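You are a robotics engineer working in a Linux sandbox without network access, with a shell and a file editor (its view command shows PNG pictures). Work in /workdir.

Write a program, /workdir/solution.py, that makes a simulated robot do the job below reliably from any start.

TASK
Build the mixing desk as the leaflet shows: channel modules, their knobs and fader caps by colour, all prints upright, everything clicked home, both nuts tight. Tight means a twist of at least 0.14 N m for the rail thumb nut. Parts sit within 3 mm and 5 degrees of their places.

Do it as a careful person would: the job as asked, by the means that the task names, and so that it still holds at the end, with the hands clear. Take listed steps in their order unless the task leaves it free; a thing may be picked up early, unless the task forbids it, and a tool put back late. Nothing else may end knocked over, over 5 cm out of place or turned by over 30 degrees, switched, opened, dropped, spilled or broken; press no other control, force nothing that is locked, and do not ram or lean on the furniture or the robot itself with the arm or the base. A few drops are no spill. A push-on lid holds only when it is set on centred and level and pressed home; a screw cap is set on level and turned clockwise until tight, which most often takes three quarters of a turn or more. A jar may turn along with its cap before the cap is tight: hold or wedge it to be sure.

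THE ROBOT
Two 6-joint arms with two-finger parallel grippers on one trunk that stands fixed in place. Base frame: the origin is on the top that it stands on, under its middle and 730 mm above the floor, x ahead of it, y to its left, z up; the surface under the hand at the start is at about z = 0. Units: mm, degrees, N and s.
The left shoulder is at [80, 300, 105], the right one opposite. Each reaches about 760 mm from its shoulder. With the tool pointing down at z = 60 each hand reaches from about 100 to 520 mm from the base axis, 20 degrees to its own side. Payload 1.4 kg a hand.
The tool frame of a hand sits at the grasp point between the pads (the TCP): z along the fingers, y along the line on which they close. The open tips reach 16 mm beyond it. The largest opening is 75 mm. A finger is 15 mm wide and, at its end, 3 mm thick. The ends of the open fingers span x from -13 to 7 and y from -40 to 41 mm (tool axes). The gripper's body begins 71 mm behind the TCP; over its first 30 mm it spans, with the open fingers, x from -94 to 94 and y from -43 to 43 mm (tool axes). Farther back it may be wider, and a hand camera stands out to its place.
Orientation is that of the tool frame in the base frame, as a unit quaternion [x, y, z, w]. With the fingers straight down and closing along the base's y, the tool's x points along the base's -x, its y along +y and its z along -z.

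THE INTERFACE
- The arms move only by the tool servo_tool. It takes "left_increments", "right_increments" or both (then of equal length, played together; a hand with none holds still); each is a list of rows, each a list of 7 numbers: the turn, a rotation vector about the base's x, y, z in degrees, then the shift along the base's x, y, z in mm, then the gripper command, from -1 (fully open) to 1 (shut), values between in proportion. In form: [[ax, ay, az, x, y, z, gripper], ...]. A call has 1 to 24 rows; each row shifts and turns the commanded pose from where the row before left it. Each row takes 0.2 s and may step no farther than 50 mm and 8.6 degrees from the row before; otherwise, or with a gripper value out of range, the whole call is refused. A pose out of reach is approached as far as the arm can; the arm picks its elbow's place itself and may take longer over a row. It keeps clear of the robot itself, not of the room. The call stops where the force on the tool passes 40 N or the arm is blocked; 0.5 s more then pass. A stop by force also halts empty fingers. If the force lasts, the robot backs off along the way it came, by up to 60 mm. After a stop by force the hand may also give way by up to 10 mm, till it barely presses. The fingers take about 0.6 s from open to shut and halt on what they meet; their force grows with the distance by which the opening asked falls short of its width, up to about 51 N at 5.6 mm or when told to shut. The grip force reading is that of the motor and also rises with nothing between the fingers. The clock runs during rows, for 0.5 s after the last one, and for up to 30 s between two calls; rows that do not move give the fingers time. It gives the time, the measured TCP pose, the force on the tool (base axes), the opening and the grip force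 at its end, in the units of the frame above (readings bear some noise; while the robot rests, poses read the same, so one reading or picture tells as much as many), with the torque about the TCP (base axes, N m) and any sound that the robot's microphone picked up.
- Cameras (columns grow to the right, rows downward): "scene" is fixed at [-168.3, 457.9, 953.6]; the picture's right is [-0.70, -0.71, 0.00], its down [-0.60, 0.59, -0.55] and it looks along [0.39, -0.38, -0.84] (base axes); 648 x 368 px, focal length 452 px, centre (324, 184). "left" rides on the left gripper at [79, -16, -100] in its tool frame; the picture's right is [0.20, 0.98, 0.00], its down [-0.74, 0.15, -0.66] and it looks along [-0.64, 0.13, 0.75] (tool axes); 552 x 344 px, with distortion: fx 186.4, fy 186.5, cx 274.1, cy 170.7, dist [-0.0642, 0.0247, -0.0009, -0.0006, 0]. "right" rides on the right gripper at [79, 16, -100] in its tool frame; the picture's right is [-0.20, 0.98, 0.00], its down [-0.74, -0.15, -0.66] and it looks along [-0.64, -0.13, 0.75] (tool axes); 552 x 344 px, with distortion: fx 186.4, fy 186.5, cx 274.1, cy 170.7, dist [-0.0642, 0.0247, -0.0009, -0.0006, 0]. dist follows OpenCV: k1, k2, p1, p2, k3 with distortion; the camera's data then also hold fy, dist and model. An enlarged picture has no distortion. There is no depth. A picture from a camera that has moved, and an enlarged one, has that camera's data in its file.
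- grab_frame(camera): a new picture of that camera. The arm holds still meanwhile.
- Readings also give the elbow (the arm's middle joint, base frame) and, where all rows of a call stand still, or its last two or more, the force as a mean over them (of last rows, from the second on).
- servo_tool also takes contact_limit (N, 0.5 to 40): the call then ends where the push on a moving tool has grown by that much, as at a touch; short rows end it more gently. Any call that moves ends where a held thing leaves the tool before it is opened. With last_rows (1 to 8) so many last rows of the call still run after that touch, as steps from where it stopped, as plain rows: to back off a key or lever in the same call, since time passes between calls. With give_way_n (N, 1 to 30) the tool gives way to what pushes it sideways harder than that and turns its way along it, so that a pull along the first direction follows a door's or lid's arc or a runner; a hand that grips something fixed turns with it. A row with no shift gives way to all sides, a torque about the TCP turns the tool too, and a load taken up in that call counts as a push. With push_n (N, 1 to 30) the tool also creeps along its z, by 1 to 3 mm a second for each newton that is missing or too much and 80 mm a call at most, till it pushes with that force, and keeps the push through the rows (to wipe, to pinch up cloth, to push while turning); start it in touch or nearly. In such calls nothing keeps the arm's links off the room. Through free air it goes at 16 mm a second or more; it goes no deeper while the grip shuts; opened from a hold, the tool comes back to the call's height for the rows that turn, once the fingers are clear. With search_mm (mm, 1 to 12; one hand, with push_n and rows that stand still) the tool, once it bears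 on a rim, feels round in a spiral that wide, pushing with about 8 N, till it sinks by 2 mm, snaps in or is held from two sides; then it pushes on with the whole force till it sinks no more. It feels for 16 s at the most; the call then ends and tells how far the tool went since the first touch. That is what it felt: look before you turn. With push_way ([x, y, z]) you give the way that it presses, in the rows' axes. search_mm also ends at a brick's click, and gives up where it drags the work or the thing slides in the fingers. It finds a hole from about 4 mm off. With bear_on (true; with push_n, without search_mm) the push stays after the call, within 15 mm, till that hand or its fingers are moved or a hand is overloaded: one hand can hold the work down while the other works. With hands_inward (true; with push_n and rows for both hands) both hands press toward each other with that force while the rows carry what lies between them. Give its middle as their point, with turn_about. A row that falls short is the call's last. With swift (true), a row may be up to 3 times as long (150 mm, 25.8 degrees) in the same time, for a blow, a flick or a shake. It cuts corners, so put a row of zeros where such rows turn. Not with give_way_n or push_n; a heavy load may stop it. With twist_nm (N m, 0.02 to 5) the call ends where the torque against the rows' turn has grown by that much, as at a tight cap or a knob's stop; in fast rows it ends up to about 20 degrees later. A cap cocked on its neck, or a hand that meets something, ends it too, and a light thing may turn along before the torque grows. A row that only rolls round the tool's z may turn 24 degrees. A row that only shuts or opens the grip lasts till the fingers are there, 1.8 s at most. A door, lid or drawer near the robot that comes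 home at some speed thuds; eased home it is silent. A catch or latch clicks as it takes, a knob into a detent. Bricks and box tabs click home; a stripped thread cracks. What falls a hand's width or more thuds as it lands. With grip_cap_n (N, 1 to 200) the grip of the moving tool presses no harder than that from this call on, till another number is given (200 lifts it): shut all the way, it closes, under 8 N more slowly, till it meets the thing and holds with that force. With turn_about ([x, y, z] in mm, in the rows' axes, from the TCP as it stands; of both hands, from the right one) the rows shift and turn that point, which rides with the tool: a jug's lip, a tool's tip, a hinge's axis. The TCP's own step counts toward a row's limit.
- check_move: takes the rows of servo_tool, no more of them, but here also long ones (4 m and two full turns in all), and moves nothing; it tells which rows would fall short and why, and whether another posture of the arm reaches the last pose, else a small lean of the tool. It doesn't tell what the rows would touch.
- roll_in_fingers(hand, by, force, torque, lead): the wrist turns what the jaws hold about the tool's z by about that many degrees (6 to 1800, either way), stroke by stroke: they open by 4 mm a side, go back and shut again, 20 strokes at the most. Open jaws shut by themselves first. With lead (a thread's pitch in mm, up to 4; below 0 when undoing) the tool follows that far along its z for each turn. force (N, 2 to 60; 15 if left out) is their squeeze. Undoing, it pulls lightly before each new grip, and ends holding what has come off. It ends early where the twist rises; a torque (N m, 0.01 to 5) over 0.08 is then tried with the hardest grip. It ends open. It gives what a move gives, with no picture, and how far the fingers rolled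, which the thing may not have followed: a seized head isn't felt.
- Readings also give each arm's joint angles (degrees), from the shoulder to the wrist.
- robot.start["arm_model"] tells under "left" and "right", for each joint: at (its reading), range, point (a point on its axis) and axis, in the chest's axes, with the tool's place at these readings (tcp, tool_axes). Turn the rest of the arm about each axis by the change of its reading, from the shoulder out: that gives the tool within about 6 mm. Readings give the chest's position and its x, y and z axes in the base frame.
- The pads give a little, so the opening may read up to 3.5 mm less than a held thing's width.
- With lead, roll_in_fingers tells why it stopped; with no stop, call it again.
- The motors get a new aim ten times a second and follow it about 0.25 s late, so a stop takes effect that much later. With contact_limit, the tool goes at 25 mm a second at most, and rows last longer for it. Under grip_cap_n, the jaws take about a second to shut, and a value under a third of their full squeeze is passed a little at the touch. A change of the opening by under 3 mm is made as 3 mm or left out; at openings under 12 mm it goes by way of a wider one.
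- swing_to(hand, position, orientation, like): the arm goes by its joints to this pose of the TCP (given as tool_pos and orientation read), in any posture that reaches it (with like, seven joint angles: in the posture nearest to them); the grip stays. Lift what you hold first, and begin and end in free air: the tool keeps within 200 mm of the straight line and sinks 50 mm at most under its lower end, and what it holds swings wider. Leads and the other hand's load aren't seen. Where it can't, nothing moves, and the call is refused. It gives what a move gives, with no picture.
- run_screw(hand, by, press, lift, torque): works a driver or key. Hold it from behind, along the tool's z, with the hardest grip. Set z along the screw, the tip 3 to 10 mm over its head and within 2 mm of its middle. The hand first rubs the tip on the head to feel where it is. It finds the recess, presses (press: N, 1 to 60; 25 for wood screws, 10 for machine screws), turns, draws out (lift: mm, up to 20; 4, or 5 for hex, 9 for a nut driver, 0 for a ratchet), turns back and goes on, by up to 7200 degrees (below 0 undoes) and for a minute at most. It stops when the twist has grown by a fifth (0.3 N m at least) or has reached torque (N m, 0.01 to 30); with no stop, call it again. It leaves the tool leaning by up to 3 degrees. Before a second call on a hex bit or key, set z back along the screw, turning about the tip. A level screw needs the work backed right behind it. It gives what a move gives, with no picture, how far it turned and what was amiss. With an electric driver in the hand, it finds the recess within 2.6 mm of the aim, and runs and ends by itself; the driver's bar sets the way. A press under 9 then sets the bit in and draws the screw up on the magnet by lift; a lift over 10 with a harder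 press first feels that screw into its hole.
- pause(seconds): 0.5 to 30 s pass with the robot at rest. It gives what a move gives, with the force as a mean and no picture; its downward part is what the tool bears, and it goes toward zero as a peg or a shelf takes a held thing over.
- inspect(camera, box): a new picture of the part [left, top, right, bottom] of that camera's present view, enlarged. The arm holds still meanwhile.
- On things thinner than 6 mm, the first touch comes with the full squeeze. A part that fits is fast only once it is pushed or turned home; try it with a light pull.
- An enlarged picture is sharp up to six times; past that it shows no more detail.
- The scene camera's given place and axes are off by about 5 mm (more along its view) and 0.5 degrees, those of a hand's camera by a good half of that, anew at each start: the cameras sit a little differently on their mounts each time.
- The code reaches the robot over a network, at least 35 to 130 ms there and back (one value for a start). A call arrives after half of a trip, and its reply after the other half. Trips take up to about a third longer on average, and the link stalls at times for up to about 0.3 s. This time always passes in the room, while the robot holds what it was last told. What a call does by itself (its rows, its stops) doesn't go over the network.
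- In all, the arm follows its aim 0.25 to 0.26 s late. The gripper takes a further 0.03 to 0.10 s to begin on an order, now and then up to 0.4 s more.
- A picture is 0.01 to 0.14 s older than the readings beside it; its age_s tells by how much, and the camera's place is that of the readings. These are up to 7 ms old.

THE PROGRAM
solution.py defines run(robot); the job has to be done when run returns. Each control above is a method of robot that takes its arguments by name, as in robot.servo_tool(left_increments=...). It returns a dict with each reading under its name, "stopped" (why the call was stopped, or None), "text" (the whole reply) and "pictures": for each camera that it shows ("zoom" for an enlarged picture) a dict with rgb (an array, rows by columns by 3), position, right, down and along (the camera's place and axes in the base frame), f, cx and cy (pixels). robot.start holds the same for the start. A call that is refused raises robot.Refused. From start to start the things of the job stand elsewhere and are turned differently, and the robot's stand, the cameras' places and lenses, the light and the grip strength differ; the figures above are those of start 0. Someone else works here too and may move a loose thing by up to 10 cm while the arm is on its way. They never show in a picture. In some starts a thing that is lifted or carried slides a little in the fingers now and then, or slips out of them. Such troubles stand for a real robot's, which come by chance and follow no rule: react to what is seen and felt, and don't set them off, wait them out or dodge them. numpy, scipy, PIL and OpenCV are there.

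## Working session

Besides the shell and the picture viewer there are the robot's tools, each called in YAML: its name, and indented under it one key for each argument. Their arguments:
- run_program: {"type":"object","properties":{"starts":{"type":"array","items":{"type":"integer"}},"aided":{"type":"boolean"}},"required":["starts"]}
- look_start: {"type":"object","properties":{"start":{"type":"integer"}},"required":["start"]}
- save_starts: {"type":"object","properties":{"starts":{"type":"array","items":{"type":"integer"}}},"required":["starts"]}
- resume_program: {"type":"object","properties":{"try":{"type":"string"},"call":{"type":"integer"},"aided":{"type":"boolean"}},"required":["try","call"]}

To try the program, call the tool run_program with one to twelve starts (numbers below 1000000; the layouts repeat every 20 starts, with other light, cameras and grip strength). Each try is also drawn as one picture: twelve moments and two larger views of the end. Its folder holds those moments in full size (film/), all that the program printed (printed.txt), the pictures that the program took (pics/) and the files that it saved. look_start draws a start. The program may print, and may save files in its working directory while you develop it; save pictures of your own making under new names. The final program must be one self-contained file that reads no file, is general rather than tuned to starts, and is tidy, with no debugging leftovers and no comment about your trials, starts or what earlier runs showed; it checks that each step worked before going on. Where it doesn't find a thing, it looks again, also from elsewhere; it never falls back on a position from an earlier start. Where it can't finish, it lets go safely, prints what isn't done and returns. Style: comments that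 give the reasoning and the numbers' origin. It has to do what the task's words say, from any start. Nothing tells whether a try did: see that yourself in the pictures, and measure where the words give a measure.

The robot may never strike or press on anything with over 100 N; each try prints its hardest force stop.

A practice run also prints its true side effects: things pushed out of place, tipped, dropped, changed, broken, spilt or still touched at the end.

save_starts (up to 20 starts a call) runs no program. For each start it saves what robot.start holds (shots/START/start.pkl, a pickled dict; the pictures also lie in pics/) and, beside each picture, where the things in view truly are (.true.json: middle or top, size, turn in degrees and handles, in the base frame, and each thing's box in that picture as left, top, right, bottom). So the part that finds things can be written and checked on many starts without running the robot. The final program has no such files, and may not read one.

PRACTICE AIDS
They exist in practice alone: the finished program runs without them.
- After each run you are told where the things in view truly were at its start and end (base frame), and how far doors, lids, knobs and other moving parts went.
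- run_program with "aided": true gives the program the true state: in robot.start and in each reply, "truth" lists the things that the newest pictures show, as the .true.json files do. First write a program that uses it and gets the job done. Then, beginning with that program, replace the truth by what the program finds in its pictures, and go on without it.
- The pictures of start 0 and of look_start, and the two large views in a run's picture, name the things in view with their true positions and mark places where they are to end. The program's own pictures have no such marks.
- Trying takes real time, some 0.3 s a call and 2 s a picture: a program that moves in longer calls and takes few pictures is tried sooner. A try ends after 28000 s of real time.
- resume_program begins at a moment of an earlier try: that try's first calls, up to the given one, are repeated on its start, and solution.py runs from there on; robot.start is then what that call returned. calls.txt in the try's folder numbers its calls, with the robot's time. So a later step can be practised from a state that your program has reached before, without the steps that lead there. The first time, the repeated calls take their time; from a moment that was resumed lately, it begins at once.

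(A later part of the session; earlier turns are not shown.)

run_program:
  starts: [180,182,183,184,186,188,191,193,195,196,197,198]

```text
start 180: the program ran to its end; ended at 1473 s after 991 calls; force stops 0; side effects: none; picture: runs/033_start180/film.png
truly, at the start (base frame, mm): module clamp rail middle [138.0, -37.0, 10.0], turned -60.0 degrees; red channel module middle [429.0, 346.0, 34.0], turned -90.0 degrees; red fader cap middle [242.0, 269.0, 18.0], turned -93.0 degrees; green channel module middle [429.0, 407.0, 34.0], turned -90.0 degrees; yellow channel module middle [429.0, 224.0, 34.0], turned -90.0 degrees; green channel knob middle [198.0, -160.0, 9.0], turned -89.0 degrees; green fader cap middle [275.0, 325.0, 18.0], turned 24.0 degrees; yellow fader cap middle [293.0, 407.0, 18.0], turned -95.0 degrees; blue channel module middle [429.0, 285.0, 34.0], turned -90.0 degrees; blue fader cap middle [317.0, 365.0, 18.0], turned 115.0 degrees; yellow channel knob middle [244.0, -344.0, 9.0], turned -7.0 degrees; rail thumb nut middle [408.0, -210.0, 18.0], turned 174.0 degrees; rail thumb nut middle [433.0, -258.0, 18.0], turned -13.0 degrees; level meter module middle [483.0, -183.0, 29.0], turned -90.0 degrees; plug-in battery pack middle [464.0, -342.0, 24.0], turned 83.0 degrees; stub aerial middle [403.0, -295.0, 59.0], turned -90.0 degrees
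truly, at the end (base frame, mm): module clamp rail middle [415.0, 60.0, 66.0], turned -90.0 degrees; red channel module middle [354.0, 137.0, 59.0], turned -90.0 degrees; red channel knob middle [377.0, 137.0, 78.0], turned 16.0 degrees; red fader cap middle [315.0, 137.0, 77.0], turned -90.0 degrees; green channel module middle [354.0, 33.0, 59.0], turned -90.0 degrees; yellow channel module middle [354.0, 85.0, 59.0], turned -90.0 degrees; green channel knob middle [377.0, 33.0, 78.0], turned 47.0 degrees; green fader cap middle [315.0, 33.0, 77.0], turned 90.0 degrees; yellow fader cap middle [315.0, 85.0, 77.0], turned -90.0 degrees; blue channel module middle [354.0, -19.0, 59.0], turned -90.0 degrees; blue channel knob middle [377.0, -19.0, 78.0], turned 126.0 degrees; blue fader cap middle [315.0, -19.0, 77.0], turned 91.0 degrees; yellow channel knob middle [377.0, 85.0, 78.0], turned 136.0 degrees; rail thumb nut middle [416.0, 111.0, 83.0], turned 29.0 degrees; rail thumb nut middle [416.0, 7.0, 83.0], turned -45.0 degrees; level meter module middle [450.0, -80.0, 54.0], turned -90.0 degrees
green knob: the right arm cannot reach
green knob: the right arm cannot reach
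green knob: it is no longer where it was
The desk is built.

start 182: the program ran to its end; ended at 1724 s after 1080 calls; force stops 0; side effects: none; picture: runs/033_start182/film.png
truly, at the start (base frame, mm): module clamp rail middle [139.0, -117.0, 10.0], turned 104.0 degrees; red channel module middle [429.0, 246.0, 34.0], turned -90.0 degrees; red channel knob middle [195.0, -301.0, 9.0], turned 89.0 degrees; red fader cap middle [231.0, 37.0, 18.0], turned 164.0 degrees; green channel module middle [429.0, 307.0, 34.0], turned -90.0 degrees; yellow channel module middle [429.0, 124.0, 34.0], turned -90.0 degrees; green channel knob middle [233.0, -232.0, 19.0], turned 2.0 degrees; blue channel module middle [429.0, 185.0, 34.0], turned -90.0 degrees; blue channel knob middle [273.0, -360.0, 19.0], turned -90.0 degrees; yellow channel knob middle [222.0, -402.0, 19.0], turned 175.0 degrees; rail thumb nut middle [403.0, -275.0, 18.0], turned -90.0 degrees; rail thumb nut middle [430.0, -328.0, 18.0], turned 130.0 degrees; level meter module middle [483.0, -283.0, 29.0], turned -90.0 degrees; plug-in battery pack middle [380.0, -340.0, 29.0], turned 89.0 degrees; stub aerial middle [403.0, -395.0, 59.0], turned -90.0 degrees; headphone level knob middle [353.0, -263.0, 19.0], turned 92.0 degrees
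truly, at the end (base frame, mm): module clamp rail middle [415.0, -40.0, 66.0], turned 90.0 degrees; red channel module middle [354.0, 37.0, 59.0], turned -90.0 degrees; red channel knob middle [377.0, 37.0, 78.0], turned -50.0 degrees; red fader cap middle [315.0, 37.0, 77.0], turned -90.0 degrees; green channel module middle [354.0, -67.0, 59.0], turned -90.0 degrees; yellow channel module middle [355.0, -15.0, 59.0], turned -90.0 degrees; green channel knob middle [377.0, -67.0, 78.0], turned 5.0 degrees; green fader cap middle [315.0, -67.0, 77.0], turned 91.0 degrees; blue channel module middle [355.0, -119.0, 59.0], turned -90.0 degrees; blue channel knob middle [378.0, -119.0, 78.0], turned -170.0 degrees; blue fader cap middle [316.0, -119.0, 77.0], turned -90.0 degrees; yellow channel knob middle [378.0, -15.0, 78.0], turned 113.0 degrees; rail thumb nut middle [416.0, 11.0, 83.0], turned 66.0 degrees; level meter module middle [450.0, -180.0, 54.0], turned -90.0 degrees; plug-in battery pack middle [464.0, -44.0, 56.0], turned -90.0 degrees; stub aerial middle [465.0, 43.0, 81.0], turned -151.0 degrees
phones knob: it is no longer where it was
The desk is built.

start 183: the program ran to its end; ended at 1434 s after 991 calls; force stops 1, the hardest at 40 N; side effects: none; picture: runs/033_start183/film.png
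truly, at the start (base frame, mm): module clamp rail middle [139.0, -91.0, 10.0], turned -69.0 degrees; red channel module middle [429.0, 246.0, 34.0], turned -90.0 degrees; red channel knob middle [273.0, -313.0, 19.0], turned -90.0 degrees; red fader cap middle [271.0, 114.0, 18.0], turned -17.0 degrees; green channel module middle [406.0, 335.0, 26.0], turned 90.0 degrees; yellow channel module middle [429.0, 124.0, 34.0], turned -90.0 degrees; green channel knob middle [233.0, -263.0, 19.0], turned -116.0 degrees; green fader cap middle [316.0, 174.0, 18.0], turned 153.0 degrees; blue channel module middle [429.0, 185.0, 34.0], turned -90.0 degrees; blue channel knob middle [189.0, -354.0, 9.0], turned 90.0 degrees; yellow channel knob middle [213.0, -411.0, 19.0], turned 47.0 degrees; rail thumb nut middle [403.0, -275.0, 18.0], turned -90.0 degrees; rail thumb nut middle [403.0, -335.0, 18.0], turned -90.0 degrees; level meter module middle [483.0, -283.0, 29.0], turned -90.0 degrees; plug-in battery pack middle [468.0, -354.0, 30.0], turned -156.0 degrees; stub aerial middle [403.0, -395.0, 59.0], turned -90.0 degrees
truly, at the end (base frame, mm): module clamp rail middle [416.0, -40.0, 66.0], turned 90.0 degrees; red channel module middle [354.0, 37.0, 59.0], turned -90.0 degrees; red channel knob middle [377.0, 37.0, 78.0], turned -180.0 degrees; red fader cap middle [315.0, 37.0, 77.0], turned -90.0 degrees; green channel module middle [354.0, -67.0, 59.0], turned -90.0 degrees; yellow channel module middle [355.0, -15.0, 59.0], turned -90.0 degrees; green channel knob middle [377.0, -67.0, 78.0], turned 55.0 degrees; yellow fader cap middle [316.0, -15.0, 77.0], turned -90.0 degrees; blue channel knob middle [378.0, -119.0, 78.0], turned 81.0 degrees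; blue fader cap middle [316.0, -119.0, 77.0], turned 90.0 degrees; yellow channel knob middle [378.0, -15.0, 78.0], turned 79.0 degrees; rail thumb nut middle [416.0, 11.0, 83.0], turned 117.0 degrees; rail thumb nut middle [416.0, -93.0, 83.0], turned -56.0 degrees; level meter module middle [451.0, -180.0, 54.0], turned -90.0 degrees; plug-in battery pack middle [464.0, -45.0, 56.0], turned -90.0 degrees; stub aerial middle [465.0, 42.0, 81.0], turned -90.0 degrees
blue knob: stopped in row 2 (right hand): the force on the tool passed its limit at 40 N (the readings are from after the stop); the commanded pose is now the measured one
The desk is built.

start 184: the program ran to its end; ended at 1314 s after 947 calls; force stops 0; side effects: none; picture: runs/033_start184/film.png
truly, at the start (base frame, mm): module clamp rail middle [171.0, 12.0, 9.0], turned 77.0 degrees; red channel module middle [429.0, 346.0, 34.0], turned -90.0 degrees; red channel knob middle [248.0, -195.0, 19.0], turned 155.0 degrees; red fader cap middle [193.0, 178.0, 8.0], turned -108.0 degrees; green channel module middle [429.0, 407.0, 34.0], turned -90.0 degrees; yellow channel module middle [429.0, 224.0, 34.0], turned -90.0 degrees; green fader cap middle [219.0, 239.0, 18.0], turned 40.0 degrees; yellow fader cap middle [221.0, 407.0, 18.0], turned 133.0 degrees; blue channel module middle [429.0, 285.0, 34.0], turned -90.0 degrees; blue channel knob middle [197.0, -248.0, 9.0], turned -170.0 degrees; blue fader cap middle [219.0, 365.0, 18.0], turned -142.0 degrees; yellow channel knob middle [207.0, -339.0, 9.0], turned 155.0 degrees; rail thumb nut middle [403.0, -175.0, 18.0], turned -90.0 degrees; rail thumb nut middle [438.0, -238.0, 18.0], turned -120.0 degrees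; level meter module middle [483.0, -183.0, 29.0], turned -90.0 degrees; plug-in battery pack middle [538.0, -264.0, 29.0], turned 98.0 degrees
truly, at the end (base frame, mm): module clamp rail middle [416.0, 60.0, 66.0], turned -90.0 degrees; red channel module middle [353.0, 137.0, 59.0], turned -90.0 degrees; red channel knob middle [377.0, 137.0, 78.0], turned 59.0 degrees; red fader cap middle [315.0, 137.0, 77.0], turned -90.0 degrees; green channel module middle [354.0, 33.0, 59.0], turned -90.0 degrees; yellow channel module middle [354.0, 85.0, 59.0], turned -90.0 degrees; green channel knob middle [378.0, 33.0, 78.0], turned 149.0 degrees; green fader cap middle [316.0, 33.0, 77.0], turned -90.0 degrees; yellow fader cap middle [315.0, 85.0, 77.0], turned 90.0 degrees; blue channel module middle [355.0, -19.0, 59.0], turned -90.0 degrees; blue channel knob middle [378.0, -19.0, 78.0], turned -100.0 degrees; blue fader cap middle [316.0, -19.0, 77.0], turned 90.0 degrees; yellow channel knob middle [377.0, 85.0, 78.0], turned -179.0 degrees; rail thumb nut middle [416.0, 111.0, 83.0], turned 74.0 degrees; rail thumb nut middle [416.0, 7.0, 83.0], turned 148.0 degrees; level meter module middle [451.0, -80.0, 54.0], turned -90.0 degrees
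green knob: the right arm cannot reach
The desk is built.

start 186: the program ran to its end; ended at 630 s after 407 calls; force stops 0; side effects: none; picture: runs/033_start186/film.png
truly, at the start (base frame, mm): module clamp rail middle [162.0, -61.0, 16.0], turned -43.0 degrees; red channel module middle [429.0, 246.0, 34.0], turned -90.0 degrees; red channel knob middle [231.0, -308.0, 19.0], turned -78.0 degrees; red fader cap middle [189.0, 156.0, 8.0], turned 7.0 degrees; green channel module middle [429.0, 307.0, 34.0], turned -90.0 degrees; yellow channel module middle [429.0, 124.0, 34.0], turned -90.0 degrees; green fader cap middle [319.0, 187.0, 18.0], turned 85.0 degrees; yellow fader cap middle [319.0, 322.0, 18.0], turned 51.0 degrees; blue channel module middle [429.0, 185.0, 34.0], turned -90.0 degrees; blue channel knob middle [273.0, -360.0, 19.0], turned -90.0 degrees; blue fader cap middle [256.0, 249.0, 18.0], turned -27.0 degrees; yellow channel knob middle [223.0, -395.0, 19.0], turned 41.0 degrees; rail thumb nut middle [429.0, -272.0, 18.0], turned -176.0 degrees; rail thumb nut middle [426.0, -361.0, 18.0], turned 29.0 degrees; level meter module middle [496.0, -275.0, 29.0], turned -55.0 degrees; plug-in battery pack middle [557.0, -390.0, 29.0], turned -65.0 degrees
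truly, at the end (base frame, mm): module clamp rail middle [162.0, -61.0, 16.0], turned -43.0 degrees; red channel module middle [354.0, 37.0, 59.0], turned -90.0 degrees; red channel knob middle [231.0, -308.0, 19.0], turned -77.0 degrees; red fader cap middle [189.0, 156.0, 8.0], turned 7.0 degrees; green channel module middle [438.0, 96.0, 31.0], turned -90.0 degrees; yellow channel module middle [355.0, -15.0, 59.0], turned -90.0 degrees; green fader cap middle [319.0, 187.0, 18.0], turned 85.0 degrees; yellow fader cap middle [319.0, 322.0, 18.0], turned 51.0 degrees; blue channel module middle [429.0, 185.0, 34.0], turned -90.0 degrees; blue channel knob middle [273.0, -360.0, 19.0], turned -90.0 degrees; blue fader cap middle [256.0, 249.0, 18.0], turned -27.0 degrees; yellow channel knob middle [223.0, -395.0, 19.0], turned 41.0 degrees; rail thumb nut middle [429.0, -272.0, 18.0], turned -176.0 degrees; rail thumb nut middle [426.0, -361.0, 18.0], turned 29.0 degrees; level meter module middle [496.0, -275.0, 29.0], turned -55.0 degrees; plug-in battery pack middle [557.0, -390.0, 29.0], turned -65.0 degrees
green module: stopped in row 11 (left hand): the held thing left the tool; the commanded pose is now the measured one
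green module: no hand can get at it
green module: no hand can get at it
green module: no hand can get at it
green module: no hand can get at it
green module: no hand can get at it
green module: no hand can get at it
green module: no hand can get at it
green module: no hand can get at it
green module: no hand can get at it
green module: no hand can get at it
green module: no hand can get at it
green module: no hand can get at it
green module: no hand can get at it
green module: no hand can get at it
green module: no hand can get at it
green module: no hand can get at it
green module: no hand can get at it
green module: no hand can get at it
green module: no hand can get at it
Giving up: the green module could not be fitted
Not done: green module, blue module, rail, left nut, right nut, red knob, yellow knob, green knob, blue knob, red fader cap, yellow fader cap, green fader cap, blue fader cap, battery, meter, master knob, phones knob, aerial

start 188: the program ran to its end; ended at 1484 s after 972 calls; force stops 0; side effects: none; picture: runs/033_start188/film.png
truly, at the start (base frame, mm): module clamp rail middle [179.0, -20.0, 10.0], turned 89.0 degrees; red channel module middle [429.0, 246.0, 34.0], turned -90.0 degrees; red channel knob middle [299.0, -307.0, 19.0], turned 109.0 degrees; red fader cap middle [211.0, 148.0, 18.0], turned -174.0 degrees; green channel module middle [421.0, 331.0, 27.0], turned 67.0 degrees; yellow channel module middle [429.0, 124.0, 34.0], turned -90.0 degrees; green channel knob middle [227.0, -210.0, 19.0], turned 117.0 degrees; yellow fader cap middle [257.0, 320.0, 18.0], turned 175.0 degrees; blue channel module middle [429.0, 185.0, 34.0], turned -90.0 degrees; blue channel knob middle [224.0, -327.0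, 19.0], turned 48.0 degrees; blue fader cap middle [293.0, 246.0, 18.0], turned -100.0 degrees; yellow channel knob middle [193.0, -388.0, 9.0], turned 91.0 degrees; rail thumb nut middle [403.0, -275.0, 18.0], turned -90.0 degrees; rail thumb nut middle [432.0, -326.0, 18.0], turned -94.0 degrees; level meter module middle [483.0, -283.0, 29.0], turned -90.0 degrees; plug-in battery pack middle [477.0, -356.0, 30.0], turned -91.0 degrees
truly, at the end (base frame, mm): module clamp rail middle [416.0, -40.0, 66.0], turned 90.0 degrees; red channel module middle [355.0, 37.0, 59.0], turned -90.0 degrees; red channel knob middle [378.0, 37.0, 78.0], turned 8.0 degrees; red fader cap middle [316.0, 37.0, 77.0], turned -90.0 degrees; green channel module middle [354.0, -67.0, 59.0], turned -90.0 degrees; yellow channel module middle [355.0, -15.0, 59.0], turned -90.0 degrees; green channel knob middle [377.0, -67.0, 78.0], turned 127.0 degrees; green fader cap middle [315.0, -67.0, 77.0], turned 90.0 degrees; yellow fader cap middle [316.0, -15.0, 77.0], turned 90.0 degrees; blue channel module middle [354.0, -119.0, 59.0], turned -90.0 degrees; blue channel knob middle [377.0, -119.0, 78.0], turned -145.0 degrees; blue fader cap middle [315.0, -119.0, 77.0], turned 89.0 degrees; yellow channel knob middle [378.0, -15.0, 78.0], turned -11.0 degrees; rail thumb nut middle [416.0, 11.0, 83.0], turned 81.0 degrees; rail thumb nut middle [416.0, -93.0, 83.0], turned -92.0 degrees; level meter module middle [450.0, -180.0, 55.0], turned -90.0 degrees
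The desk is built.

start 191: the program ran to its end; ended at 1316 s after 961 calls; force stops 0; side effects: none; picture: runs/033_start191/film.png
truly, at the start (base frame, mm): module clamp rail middle [101.0, 62.0, 10.0], turned 91.0 degrees; red channel module middle [379.0, 346.0, 34.0], turned -90.0 degrees; red channel knob middle [223.0, -213.0, 19.0], turned -90.0 degrees; red fader cap middle [214.0, 218.0, 18.0], turned 177.0 degrees; green channel module middle [379.0, 407.0, 34.0], turned -90.0 degrees; yellow channel module middle [379.0, 224.0, 34.0], turned -90.0 degrees; green fader cap middle [199.0, 271.0, 18.0], turned 21.0 degrees; yellow fader cap middle [257.0, 384.0, 18.0], turned 39.0 degrees; blue channel module middle [379.0, 285.0, 34.0], turned -90.0 degrees; blue channel knob middle [207.0, -258.0, 19.0], turned 10.0 degrees; blue fader cap middle [197.0, 355.0, 18.0], turned -100.0 degrees; yellow channel knob middle [222.0, -352.0, 9.0], turned 5.0 degrees; rail thumb nut middle [377.0, -163.0, 18.0], turned -122.0 degrees; rail thumb nut middle [353.0, -235.0, 18.0], turned -90.0 degrees; level meter module middle [433.0, -183.0, 29.0], turned -90.0 degrees; plug-in battery pack middle [498.0, -264.0, 29.0], turned 96.0 degrees
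truly, at the end (base frame, mm): module clamp rail middle [365.0, 60.0, 66.0], turned 90.0 degrees; red channel module middle [304.0, 137.0, 59.0], turned -90.0 degrees; red channel knob middle [327.0, 137.0, 78.0], turned -22.0 degrees; red fader cap middle [265.0, 137.0, 77.0], turned 90.0 degrees; green channel module middle [304.0, 33.0, 59.0], turned -90.0 degrees; yellow channel module middle [304.0, 85.0, 59.0], turned -90.0 degrees; green channel knob middle [327.0, 33.0, 78.0], turned -110.0 degrees; green fader cap middle [265.0, 33.0, 77.0], turned 90.0 degrees; yellow fader cap middle [265.0, 85.0, 77.0], turned -90.0 degrees; blue channel module middle [304.0, -19.0, 59.0], turned -90.0 degrees; blue channel knob middle [327.0, -19.0, 78.0], turned 56.0 degrees; blue fader cap middle [265.0, -19.0, 77.0], turned 90.0 degrees; yellow channel knob middle [327.0, 85.0, 78.0], turned 30.0 degrees; rail thumb nut middle [366.0, 7.0, 83.0], turned -39.0 degrees; rail thumb nut middle [366.0, 111.0, 83.0], turned 134.0 degrees; level meter module middle [400.0, -80.0, 54.0], turned -90.0 degrees
meter: it is no longer where it was
The desk is built.

start 193: the program ran to its end; ended at 1223 s after 835 calls; force stops 0; side effects: none; picture: runs/033_start193/film.png
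truly, at the start (base frame, mm): module clamp rail middle [183.0, 52.0, 17.0], turned 59.0 degrees; red channel module middle [429.0, 346.0, 34.0], turned -90.0 degrees; red channel knob middle [262.0, -219.0, 19.0], turned -86.0 degrees; red fader cap middle [281.0, 229.0, 18.0], turned -146.0 degrees; green channel module middle [429.0, 407.0, 34.0], turned -90.0 degrees; yellow channel module middle [429.0, 224.0, 34.0], turned -90.0 degrees; green channel knob middle [241.0, -111.0, 19.0], turned 179.0 degrees; green fader cap middle [239.0, 263.0, 18.0], turned 121.0 degrees; yellow fader cap middle [190.0, 370.0, 8.0], turned 163.0 degrees; blue channel module middle [429.0, 285.0, 34.0], turned -90.0 degrees; blue channel knob middle [236.0, -257.0, 19.0], turned 134.0 degrees; blue fader cap middle [240.0, 316.0, 18.0], turned -39.0 degrees; yellow channel knob middle [245.0, -295.0, 19.0], turned 100.0 degrees; rail thumb nut middle [423.0, -161.0, 18.0], turned -57.0 degrees; rail thumb nut middle [446.0, -246.0, 18.0], turned 179.0 degrees; level meter module middle [533.0, -196.0, 27.0], turned -179.0 degrees
truly, at the end (base frame, mm): module clamp rail middle [415.0, 59.0, 66.0], turned 90.0 degrees; red channel module middle [354.0, 137.0, 59.0], turned -90.0 degrees; red channel knob middle [377.0, 137.0, 78.0], turned -15.0 degrees; red fader cap middle [315.0, 137.0, 77.0], turned 90.0 degrees; green channel module middle [354.0, 33.0, 59.0], turned -90.0 degrees; yellow channel module middle [354.0, 85.0, 59.0], turned -90.0 degrees; green fader cap middle [315.0, 33.0, 77.0], turned 90.0 degrees; yellow fader cap middle [315.0, 85.0, 77.0], turned 90.0 degrees; blue channel module middle [354.0, -19.0, 59.0], turned -90.0 degrees; blue channel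 knob middle [377.0, -19.0, 78.0], turned 116.0 degrees; blue fader cap middle [315.0, -19.0, 77.0], turned -90.0 degrees; yellow channel knob middle [377.0, 85.0, 78.0], turned -12.0 degrees; rail thumb nut middle [416.0, 111.0, 83.0], turned 106.0 degrees; level meter module middle [451.0, -80.0, 54.0], turned -90.0 degrees; plug-in battery pack middle [464.0, 55.0, 56.0], turned -90.0 degrees; stub aerial middle [464.0, 142.0, 81.0], turned -136.0 degrees
The desk is built.

start 195: the program ran to its end; ended at 997 s after 736 calls; force stops 0; side effects: none; picture: runs/033_start195/film.png
truly, at the start (base frame, mm): module clamp rail middle [194.0, -40.0, 17.0], turned -105.0 degrees; red channel module middle [429.0, 246.0, 34.0], turned -90.0 degrees; red channel knob middle [237.0, -290.0, 19.0], turned 31.0 degrees; red fader cap middle [224.0, 85.0, 18.0], turned 64.0 degrees; green channel module middle [429.0, 307.0, 34.0], turned -90.0 degrees; yellow channel module middle [429.0, 124.0, 34.0], turned -90.0 degrees; green channel knob middle [273.0, -266.0, 19.0], turned -90.0 degrees; green fader cap middle [277.0, 185.0, 18.0], turned -152.0 degrees; yellow fader cap middle [262.0, 283.0, 18.0], turned -94.0 degrees; blue channel module middle [429.0, 185.0, 34.0], turned -90.0 degrees; blue channel knob middle [282.0, -354.0, 19.0], turned -88.0 degrees; blue fader cap middle [225.0, 232.0, 18.0], turned -4.0 degrees; yellow channel knob middle [283.0, -439.0, 9.0], turned 40.0 degrees; rail thumb nut middle [384.0, -294.0, 18.0], turned -144.0 degrees; rail thumb nut middle [428.0, -327.0, 18.0], turned 129.0 degrees; level meter module middle [483.0, -283.0, 29.0], turned -90.0 degrees
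truly, at the end (base frame, mm): module clamp rail middle [194.0, -40.0, 17.0], turned -105.0 degrees; red channel module middle [397.0, 102.0, 61.0], turned 38.0 degrees; red channel knob middle [237.0, -290.0, 19.0], turned 31.0 degrees; red fader cap middle [224.0, 85.0, 18.0], turned 64.0 degrees; green channel module middle [429.0, 307.0, 34.0], turned -90.0 degrees; yellow channel module middle [429.0, 124.0, 34.0], turned -90.0 degrees; green channel knob middle [273.0, -266.0, 19.0], turned -90.0 degrees; green fader cap middle [277.0, 185.0, 18.0], turned -152.0 degrees; yellow fader cap middle [262.0, 283.0, 18.0], turned -94.0 degrees; blue channel module middle [429.0, 185.0, 34.0], turned -90.0 degrees; blue channel knob middle [282.0, -354.0, 19.0], turned -88.0 degrees; blue fader cap middle [225.0, 232.0, 18.0], turned -4.0 degrees; yellow channel knob middle [283.0, -439.0, 9.0], turned 40.0 degrees; rail thumb nut middle [384.0, -294.0, 18.0], turned -144.0 degrees; rail thumb nut middle [428.0, -327.0, 18.0], turned 129.0 degrees; level meter module middle [483.0, -283.0, 29.0], turned -90.0 degrees
red module: stopped in row 6 (left hand): the held thing left the tool; the commanded pose is now the measured one
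red module: it is not to be found
red module: it is not to be found
red module: it is not to be found
red module: it is not to be found
Giving up: the red module could not be fitted
Not done: red module, yellow module, green module, blue module, rail, left nut, right nut, red knob, yellow knob, green knob, blue knob, red fader cap, yellow fader cap, green fader cap, blue fader cap, battery, meter, master knob, phones knob, aerial

start 196: the program ran to its end; ended at 1406 s after 979 calls; force stops 0; side effects: none; picture: runs/033_start196/film.png
truly, at the start (base frame, mm): module clamp rail middle [180.0, -123.0, 17.0], turned -131.0 degrees; red channel module middle [429.0, 246.0, 34.0], turned -90.0 degrees; red channel knob middle [195.0, -328.0, 9.0], turned -86.0 degrees; red fader cap middle [224.0, 116.0, 18.0], turned -49.0 degrees; green channel module middle [429.0, 307.0, 34.0], turned -90.0 degrees; yellow channel module middle [429.0, 124.0, 34.0], turned -90.0 degrees; green channel knob middle [199.0, -266.0, 9.0], turned 20.0 degrees; yellow fader cap middle [295.0, 287.0, 18.0], turned 4.0 degrees; blue channel module middle [429.0, 185.0, 34.0], turned -90.0 degrees; blue channel knob middle [273.0, -360.0, 19.0], turned -90.0 degrees; blue fader cap middle [293.0, 246.0, 18.0], turned -100.0 degrees; yellow channel knob middle [230.0, -416.0, 19.0], turned 82.0 degrees; rail thumb nut middle [370.0, -254.0, 18.0], turned 0.0 degrees; rail thumb nut middle [411.0, -359.0, 18.0], turned -135.0 degrees; level meter module middle [448.0, -282.0, 25.0], turned -135.0 degrees; plug-in battery pack middle [563.0, -466.0, 17.0], turned 43.0 degrees
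truly, at the end (base frame, mm): module clamp rail middle [415.0, -40.0, 66.0], turned -90.0 degrees; red channel module middle [354.0, 37.0, 59.0], turned -90.0 degrees; red channel knob middle [377.0, 37.0, 78.0], turned 11.0 degrees; red fader cap middle [315.0, 37.0, 77.0], turned 90.0 degrees; green channel module middle [354.0, -67.0, 59.0], turned -90.0 degrees; yellow channel module middle [355.0, -15.0, 59.0], turned -90.0 degrees; green channel knob middle [377.0, -67.0, 78.0], turned -38.0 degrees; green fader cap middle [315.0, -67.0, 77.0], turned 90.0 degrees; yellow fader cap middle [316.0, -15.0, 77.0], turned 90.0 degrees; blue channel module middle [355.0, -119.0, 59.0], turned -90.0 degrees; blue channel knob middle [378.0, -119.0, 78.0], turned -37.0 degrees; blue fader cap middle [316.0, -119.0, 77.0], turned 90.0 degrees; yellow channel knob middle [378.0, -15.0, 78.0], turned 145.0 degrees; rail thumb nut middle [416.0, -93.0, 83.0], turned 10.0 degrees; rail thumb nut middle [416.0, 11.0, 83.0], turned -177.0 degrees; level meter module middle [449.0, -180.0, 54.0], turned -90.0 degrees
blue module: it is no longer where it was
red knob: stopped in row 4 (right hand): the held thing left the tool; the commanded pose is now the measured one
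The desk is built.

start 197: the program ran to its end; ended at 1287 s after 912 calls; force stops 0; side effects: none; picture: runs/033_start197/film.png
truly, at the start (base frame, mm): module clamp rail middle [132.0, 22.0, 16.0], turned 73.0 degrees; red channel module middle [379.0, 396.0, 34.0], turned -90.0 degrees; red channel knob middle [179.0, -184.0, 19.0], turned 78.0 degrees; red fader cap middle [143.0, 312.0, 13.0], turned -62.0 degrees; green channel module middle [379.0, 457.0, 34.0], turned -90.0 degrees; yellow channel module middle [379.0, 274.0, 34.0], turned -90.0 degrees; green channel knob middle [210.0, -136.0, 19.0], turned 8.0 degrees; green fader cap middle [217.0, 329.0, 18.0], turned 131.0 degrees; yellow fader cap middle [182.0, 439.0, 18.0], turned 1.0 degrees; blue channel module middle [379.0, 335.0, 34.0], turned -90.0 degrees; blue channel knob middle [223.0, -210.0, 19.0], turned -90.0 degrees; blue fader cap middle [133.0, 394.0, 8.0], turned 153.0 degrees; yellow channel knob middle [245.0, -294.0, 9.0], turned -76.0 degrees; rail thumb nut middle [374.0, -144.0, 18.0], turned -105.0 degrees; rail thumb nut middle [343.0, -203.0, 18.0], turned 41.0 degrees; level meter module middle [433.0, -133.0, 29.0], turned -90.0 degrees
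truly, at the end (base frame, mm): module clamp rail middle [366.0, 110.0, 66.0], turned 90.0 degrees; red channel module middle [304.0, 187.0, 59.0], turned -90.0 degrees; red channel knob middle [327.0, 187.0, 78.0], turned 22.0 degrees; red fader cap middle [265.0, 187.0, 77.0], turned 90.0 degrees; green channel module middle [304.0, 83.0, 59.0], turned -90.0 degrees; yellow channel module middle [304.0, 135.0, 59.0], turned -90.0 degrees; green channel knob middle [327.0, 83.0, 78.0], turned -122.0 degrees; green fader cap middle [265.0, 83.0, 77.0], turned 90.0 degrees; yellow fader cap middle [265.0, 135.0, 77.0], turned -90.0 degrees; blue channel module middle [304.0, 31.0, 59.0], turned -90.0 degrees; blue channel knob middle [327.0, 31.0, 78.0], turned 1.0 degrees; blue fader cap middle [265.0, 31.0, 77.0], turned 90.0 degrees; yellow channel knob middle [327.0, 135.0, 78.0], turned -155.0 degrees; rail thumb nut middle [366.0, 161.0, 83.0], turned -22.0 degrees; rail thumb nut middle [366.0, 57.0, 83.0], turned -15.0 degrees; level meter module middle [401.0, -30.0, 54.0], turned -90.0 degrees
The desk is built.

start 198: the program ran to its end; ended at 1237 s after 867 calls; force stops 0; side effects: none; picture: runs/033_start198/film.png
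truly, at the start (base frame, mm): module clamp rail middle [177.0, 30.0, 17.0], turned 58.0 degrees; red channel module middle [429.0, 246.0, 34.0], turned -90.0 degrees; red fader cap middle [200.0, 145.0, 14.0], turned -135.0 degrees; green channel module middle [429.0, 307.0, 34.0], turned -90.0 degrees; yellow channel module middle [429.0, 124.0, 34.0], turned -90.0 degrees; green fader cap middle [241.0, 198.0, 18.0], turned 178.0 degrees; yellow fader cap middle [227.0, 311.0, 18.0], turned 50.0 degrees; blue channel module middle [429.0, 185.0, 34.0], turned -90.0 degrees; blue fader cap middle [258.0, 242.0, 18.0], turned -54.0 degrees; yellow channel knob middle [273.0, -407.0, 19.0], turned -90.0 degrees; rail thumb nut middle [431.0, -278.0, 18.0], turned 159.0 degrees; rail thumb nut middle [439.0, -387.0, 18.0], turned 110.0 degrees; level meter module middle [483.0, -283.0, 29.0], turned -90.0 degrees; plug-in battery pack middle [578.0, -301.0, 29.0], turned 2.0 degrees; stub aerial middle [403.0, -395.0, 59.0], turned -90.0 degrees; headphone level knob middle [359.0, -274.0, 19.0], turned -137.0 degrees
truly, at the end (base frame, mm): module clamp rail middle [415.0, -40.0, 66.0], turned -90.0 degrees; red channel module middle [354.0, 37.0, 59.0], turned -90.0 degrees; red channel knob middle [377.0, 37.0, 78.0], turned -166.0 degrees; red fader cap middle [315.0, 37.0, 77.0], turned 90.0 degrees; green channel module middle [354.0, -67.0, 59.0], turned -90.0 degrees; yellow channel module middle [355.0, -15.0, 59.0], turned -90.0 degrees; green channel knob middle [377.0, -67.0, 78.0], turned 170.0 degrees; green fader cap middle [315.0, -67.0, 77.0], turned -90.0 degrees; yellow fader cap middle [316.0, -15.0, 77.0], turned 91.0 degrees; blue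 channel module middle [354.0, -119.0, 59.0], turned -90.0 degrees; blue channel knob middle [378.0, -119.0, 78.0], turned -152.0 degrees; blue fader cap middle [316.0, -119.0, 77.0], turned -90.0 degrees; yellow channel knob middle [378.0, -15.0, 78.0], turned -178.0 degrees; rail thumb nut middle [416.0, -93.0, 83.0], turned -2.0 degrees; rail thumb nut middle [416.0, 11.0, 83.0], turned 144.0 degrees; level meter module middle [450.0, -180.0, 54.0], turned -90.0 degrees
The desk is built.
```

```bash
cd /workdir
grep -n "left the tool\|stopped" runs/033_start186/calls.txt runs/033_start195/calls.txt | head; ls runs/033_start186/pics | grep png | sort -n | awk -F_ '{printf "%s%s ",$1,substr($2,1,1)}'; echo; ls runs/033_start195/pics | grep png | sort -n | awk -F_ '{printf "%s%s ",$1,substr($2,1,1)}' | cut -c1-700
```

```text
000l 000r 000s 005l 009r 014z 018z 020z 023z 026z 028z 030z 033z 039z 043z 047z 049z 052z 056z 058z 061z 063r 064z 065z 067z 068z 069z 070z 071z 072z 074z 077r 078z 079z 080z 081z 082z 083z 084z 086z 090r 091z 092z 095r 096z 097z 098z 099z 102r 103z 104z 105z 106z 107z 108z 109z 110z 111z 112z 114z 115z 116z 117z 118z 119z 120z 123r 124z 125z 126z 129r 133l 134z 136l 137z 139l 143r 144z 148z 151z 154z 156r 158r 160r 162r 165r 168l 170l 172l 175l 177l 178z 180z 182z 190z 192z 194z 196z 205z 214z 220z 222z 224z 233z 240z 247z 254z 257l 259l 260z 262z 264l 266l 268l 269z 272z 274z 276l 278l 279z 281z 283z 286l 288l 289z 291z 293z 295l 296z 299z 301z 303l 304z 306z 308z 310l 313l 315l 317l 319l 321l 323l 325l 326z 328z 331z 333l 335l 337l 338z 340z 342z 344l 345z 347z 350z 352l 353z 355z 357z 359l 361l 362z 364z 367z 369l 371l 372z 374z 376z 378l 380l 382l 384l 387l 388z 390z 392z 394l 395z 397l 399l 400z 402z 404z 406l 409l 410z 412z 414z 416l 418l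 419z 421z 423z 425l 427l 428z 431z 433z 435l 437l 438z 440z 442z 444l 446l 447z 449z 452z 
000l 000r 000s 005l 009r 014z 018z 020z 024z 027z 029z 032z 034z 040z 044z 046z 050z 052z 055z 057z 059z 062r 063z 064z 065z 066z 068z 069z 071z 072z 074r 075z 076z 079r 080z 081z 082z 083z 085z 087r 088z 089z 090z 091z 093z 094z 095z 096z 098r 099z 101r 104r 107r 108z 110z 111z 112z 113z 114z 115z 117r 118z 123l 125l 128l 129z 132z 135z 137z 139z 142z 144z 148z 151z 158z 166z 168l 170l 172l 174l 177l 179l 181l 183l 185l 187l 190l 192l 194l 196l 198l 201l 203l 205l 207l 209l 211l 215l 217l 222r 224r 226r 228r 233l 235l 237l 239l 243r 245r 247r 249r 253r 255r 258r 260r 262r 264r 267r 269r 271r 273r 276l 278l 282z 284l 285z 286z 287z 288z 290l 291z 292z 293z 295l 296z 297z 298z 300l 301z 302z 
```

```bash
cd /workdir; python - <<'E'
import cv2,glob,numpy as np
ims=[]
for run,ns in (('033_start186',(257,259,260,262,264,269)),('033_start195',(166,168,170,172,174,181))):
    for n in ns:
        im=cv2.resize(cv2.imread(glob.glob(f'runs/{run}/pics/{n:03d}_*.png')[0]),(552,344));cv2.putText(im,f'{run[-3:]} {n}',(5,20),0,.6,(0,0,255),2);ims.append(im)
cv2.imwrite('view/a.png',np.vstack([np.hstack(ims[i:i+3]) for i in range(0,12,3)]))
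E
cat src/35_room.py; sed -n 1,75p src/20_shapes.py
```

```text
# --------------------------------------------------------------------------
# What is in the way
# --------------------------------------------------------------------------

def disc(radius):
    return cv2.getStructuringElement(cv2.MORPH_ELLIPSE, (2 * radius + 1, 2 * radius + 1))


def at_height(eye, rays, z):
    return eye + rays * ((z - eye[2]) / np.minimum(rays[..., 2:], -1e-3))


class Room:
    """The height of everything on the table, as a map of 2 mm cells."""

    CELL, CORNER, CELLS = 2.0, np.array([-520.0, -900.0]), np.array([450, 900])
    # The map is also kept with everything grown sideways by so many cells.
    GROWTH = np.array([0, 1, 2, 4, 7, 12, 20, 28, 36])

    def __init__(self, items, under=None):
        self.height = under.height.copy() if under else np.full(self.CELLS, TABLE, np.float32)
        for shape, T in items:
            for solid in shape.solids:
                self.add(solid, T)

    def cells(self, points):
        index = np.rint((points[..., :2] - self.CORNER) / self.CELL).astype(int)
        return tuple(np.moveaxis(np.clip(index, 0, self.CELLS - 1), -1, 0))

    def add(self, solid, T):
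        corners = apply(T, solid.corners)
        rows, columns = (np.arange(index[0], index[1] + 1) for index in
                         self.cells(np.array([corners.min(0) - 4, corners.max(0) + 4])))
        normals = solid.normals @ T[:3, :3].T
        # Half a cell is added sideways, so that thin things fall on one.
        offsets = solid.offsets + normals @ place(T) + norm(normals[:, :2]) * self.CELL / 2
        x, y = self.CORNER[0] + self.CELL * rows, self.CORNER[1] + self.CELL * columns
        rise = np.where(abs(normals[:, 2]) < 1e-6, 1e-6, normals[:, 2])
        z = (offsets - x[:, None, None] * normals[:, 0] - y[:, None] * normals[:, 1]) / rise
        top, bottom = z[..., rise > 0].min(-1), z[..., rise < 0].max(-1)
        window = np.ix_(rows, columns)
        self.height[window] = np.maximum(self.height[window], np.where(top > bottom, top, TABLE))

    def height_at(self, points):
        return self.height[self.cells(points)]

    def grown(self):
        maps = [self.height]
        for by in np.diff(self.GROWTH):
            maps.append(cv2.dilate(maps[-1], disc(by)))
        return np.stack(maps, -1)

    def gaps(self, points, radii):
        """The clearance of balls. Heights are known better than places and count double."""
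        above = (points[..., 2] - radii).astype(np.float32)[..., None]
        beside = ((self.GROWTH + 0.5) * self.CELL - radii[:, None]).astype(np.float32)
        return np.minimum(2 * (above - self.grown[self.cells(points)]), beside).max(-1)

    def ground(self, eye, ray, rise):
        """The height of what a thing lies on whose middle is on the ray, so far above it."""
        points = at_height(eye, ray, np.arange(60, TABLE - 1, -2)[:, None] + rise)
        heights = self.height_at(points)
        height = heights[np.argmax(heights >= points[:, 2] - rise - 0.1)]
        # Parts lie between the racks' bars and beside the block rather than on them.
        return height if height > BLOCK_TOP + 1 else min(height, BOARD)

    def shows(self, points, eyes):
        """Whether nothing stands between points and eyes, but for the first 20 mm."""
        way = eyes - points
        ray = np.linspace(points + 20 * unit(way), points + 0.8 * way, 40)
        return (ray[..., 2] > self.height_at(ray)).all(0)


# --------------------------------------------------------------------------
# The kit. Sizes were measured in enlarged pictures. All places are given from
# the middle of the desk's top: x to the rear, y to the left, z up. A part's
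# frame lies in the middle of the face that it sits on and has these axes once
# the part is fitted with its print upright.
# --------------------------------------------------------------------------

def hue_of(*rgb):
    return unit(np.array(rgb) - np.mean(rgb))


PAINTS = {"red": hue_of(200, 45, 45), "yellow": hue_of(235, 200, 40),
          "green": hue_of(50, 160, 80), "blue": hue_of(45, 95, 200)}
WOOD, ORANGE = hue_of(215, 170, 115), hue_of(230, 120, 30)

BOARD, TABLE = -38.0, -48.0
SLOT_PITCH = 52.0
SLOTS = {colour: (-36.0, 113.0 - SLOT_PITCH * i) for i, colour in enumerate(PAINTS)}
STUDS, STUD_HEIGHT = ((36.8, 87.1), (36.8, -16.9)), 40.3
BATTERY_SLOT, METER_SLOT, AERIAL_SOCKET = (84.9, 31.1), (70.9, -104.0), (85.0, 119.0)
BATTERY_SEAT = (85.5, 31.8)
MASTER_SHAFT, PHONES_SHAFT = (-61.2, -106.8), (3.6, -106.8)
MODULE_HEIGHT, TAB_HEIGHT, GAIN_X, FADER_X = 19.7, 7.6, 34.2, -27.7
CARD_DEPTH, PLUG_DEPTH, SHAFT_HEIGHT, TANG_HEIGHT, RAIL_HEIGHT = 11.0, 12.9, 12.3, 10.2, 20.0
KNOB_GAP, CAP_GAP = 1.5, 1.0
AERIAL_BLOCK, BLOCK_TOP, RACK_TOP = (24.5, -319.4), BOARD + 17, BOARD + 13


def patch(middle, size, z, hue=NO_HUE, light=0):
    return Mark(rectangle(span(middle[0], size[0]), span(middle[1], size[1]), z), hue, light)


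def strokes(z, width, *lines, hue=NO_HUE):
    """Dark print: each line is given as x, y, x, y, ... of its corners."""
    marks = []
    for line in lines:
        corners = np.c_[np.reshape(line, (-1, 2)), np.full(len(line) // 2, z)]
        for a, b in zip(corners, corners[1:]):
            side = width / 2 * unit(np.cross(Z, b - a))
            marks.append(Mark([a - side, b - side, b + side, a + side], hue, -1))
    return marks


def bore(radius, z, middle=(0, 0), seen=1):
    """The mouth of a hole: on the underside at z = 0, else on top."""
    return Mark(circle(radius, z, middle)[::1 if z else -1], light=-1, seen=seen)


def card(x=span(0, 1.6), y=span(0, 1.6)):
    """The circuit card under a part, which plugs into a slot of the desk."""
    return box(x, y, (-CARD_DEPTH, 0), seen=0.3)


def shaft(middle, z):
    """A potentiometer's shaft with the flat hexagonal nut at its foot."""
    return [drum((5.8, 5.8), (z, z + 1), middle, 6, seen=0),
            drum((3, 3), (z + 1, z + SHAFT_HEIGHT), middle, 12)]


def desk_shape():
    solids = [box((-110.6, 108.5), (-142, 142), (BOARD, 0), seen=0.3)]
    for y in ((142.7, 152), (-150.9, -140.2)):
        solids.append(box((-112.5, 108.5), y, (BOARD, 1.3), 1.5, hue=WOOD, seen=0.3))
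    solids += [drum((2.8, 2.8), (0, STUD_HEIGHT), middle, 12) for middle in STUDS]
    solids += shaft(MASTER_SHAFT, 0) + shaft(PHONES_SHAFT, 0)
    marks = [patch((-103.4, SLOTS[c][1]), (12.4, 35.4), 0, PAINTS[c]) for c in PAINTS]
    frames = [(middle, (77.7, 10.2)) for middle in SLOTS.values()]
    for middle, size in frames + [(BATTERY_SLOT, (10.2, 48)), (METER_SLOT, (36.2, 10.2))]:
        marks += [patch(middle, size, 0, light=1),
                  patch(middle, np.subtract(size, 6.4), 0, light=-1)]
    marks += [Mark(circle(6.9, 0.5, AERIAL_SOCKET), light=1), bore(3.4, 0.5, AERIAL_SOCKET)]
    return Shape(solids, marks, 3)
```

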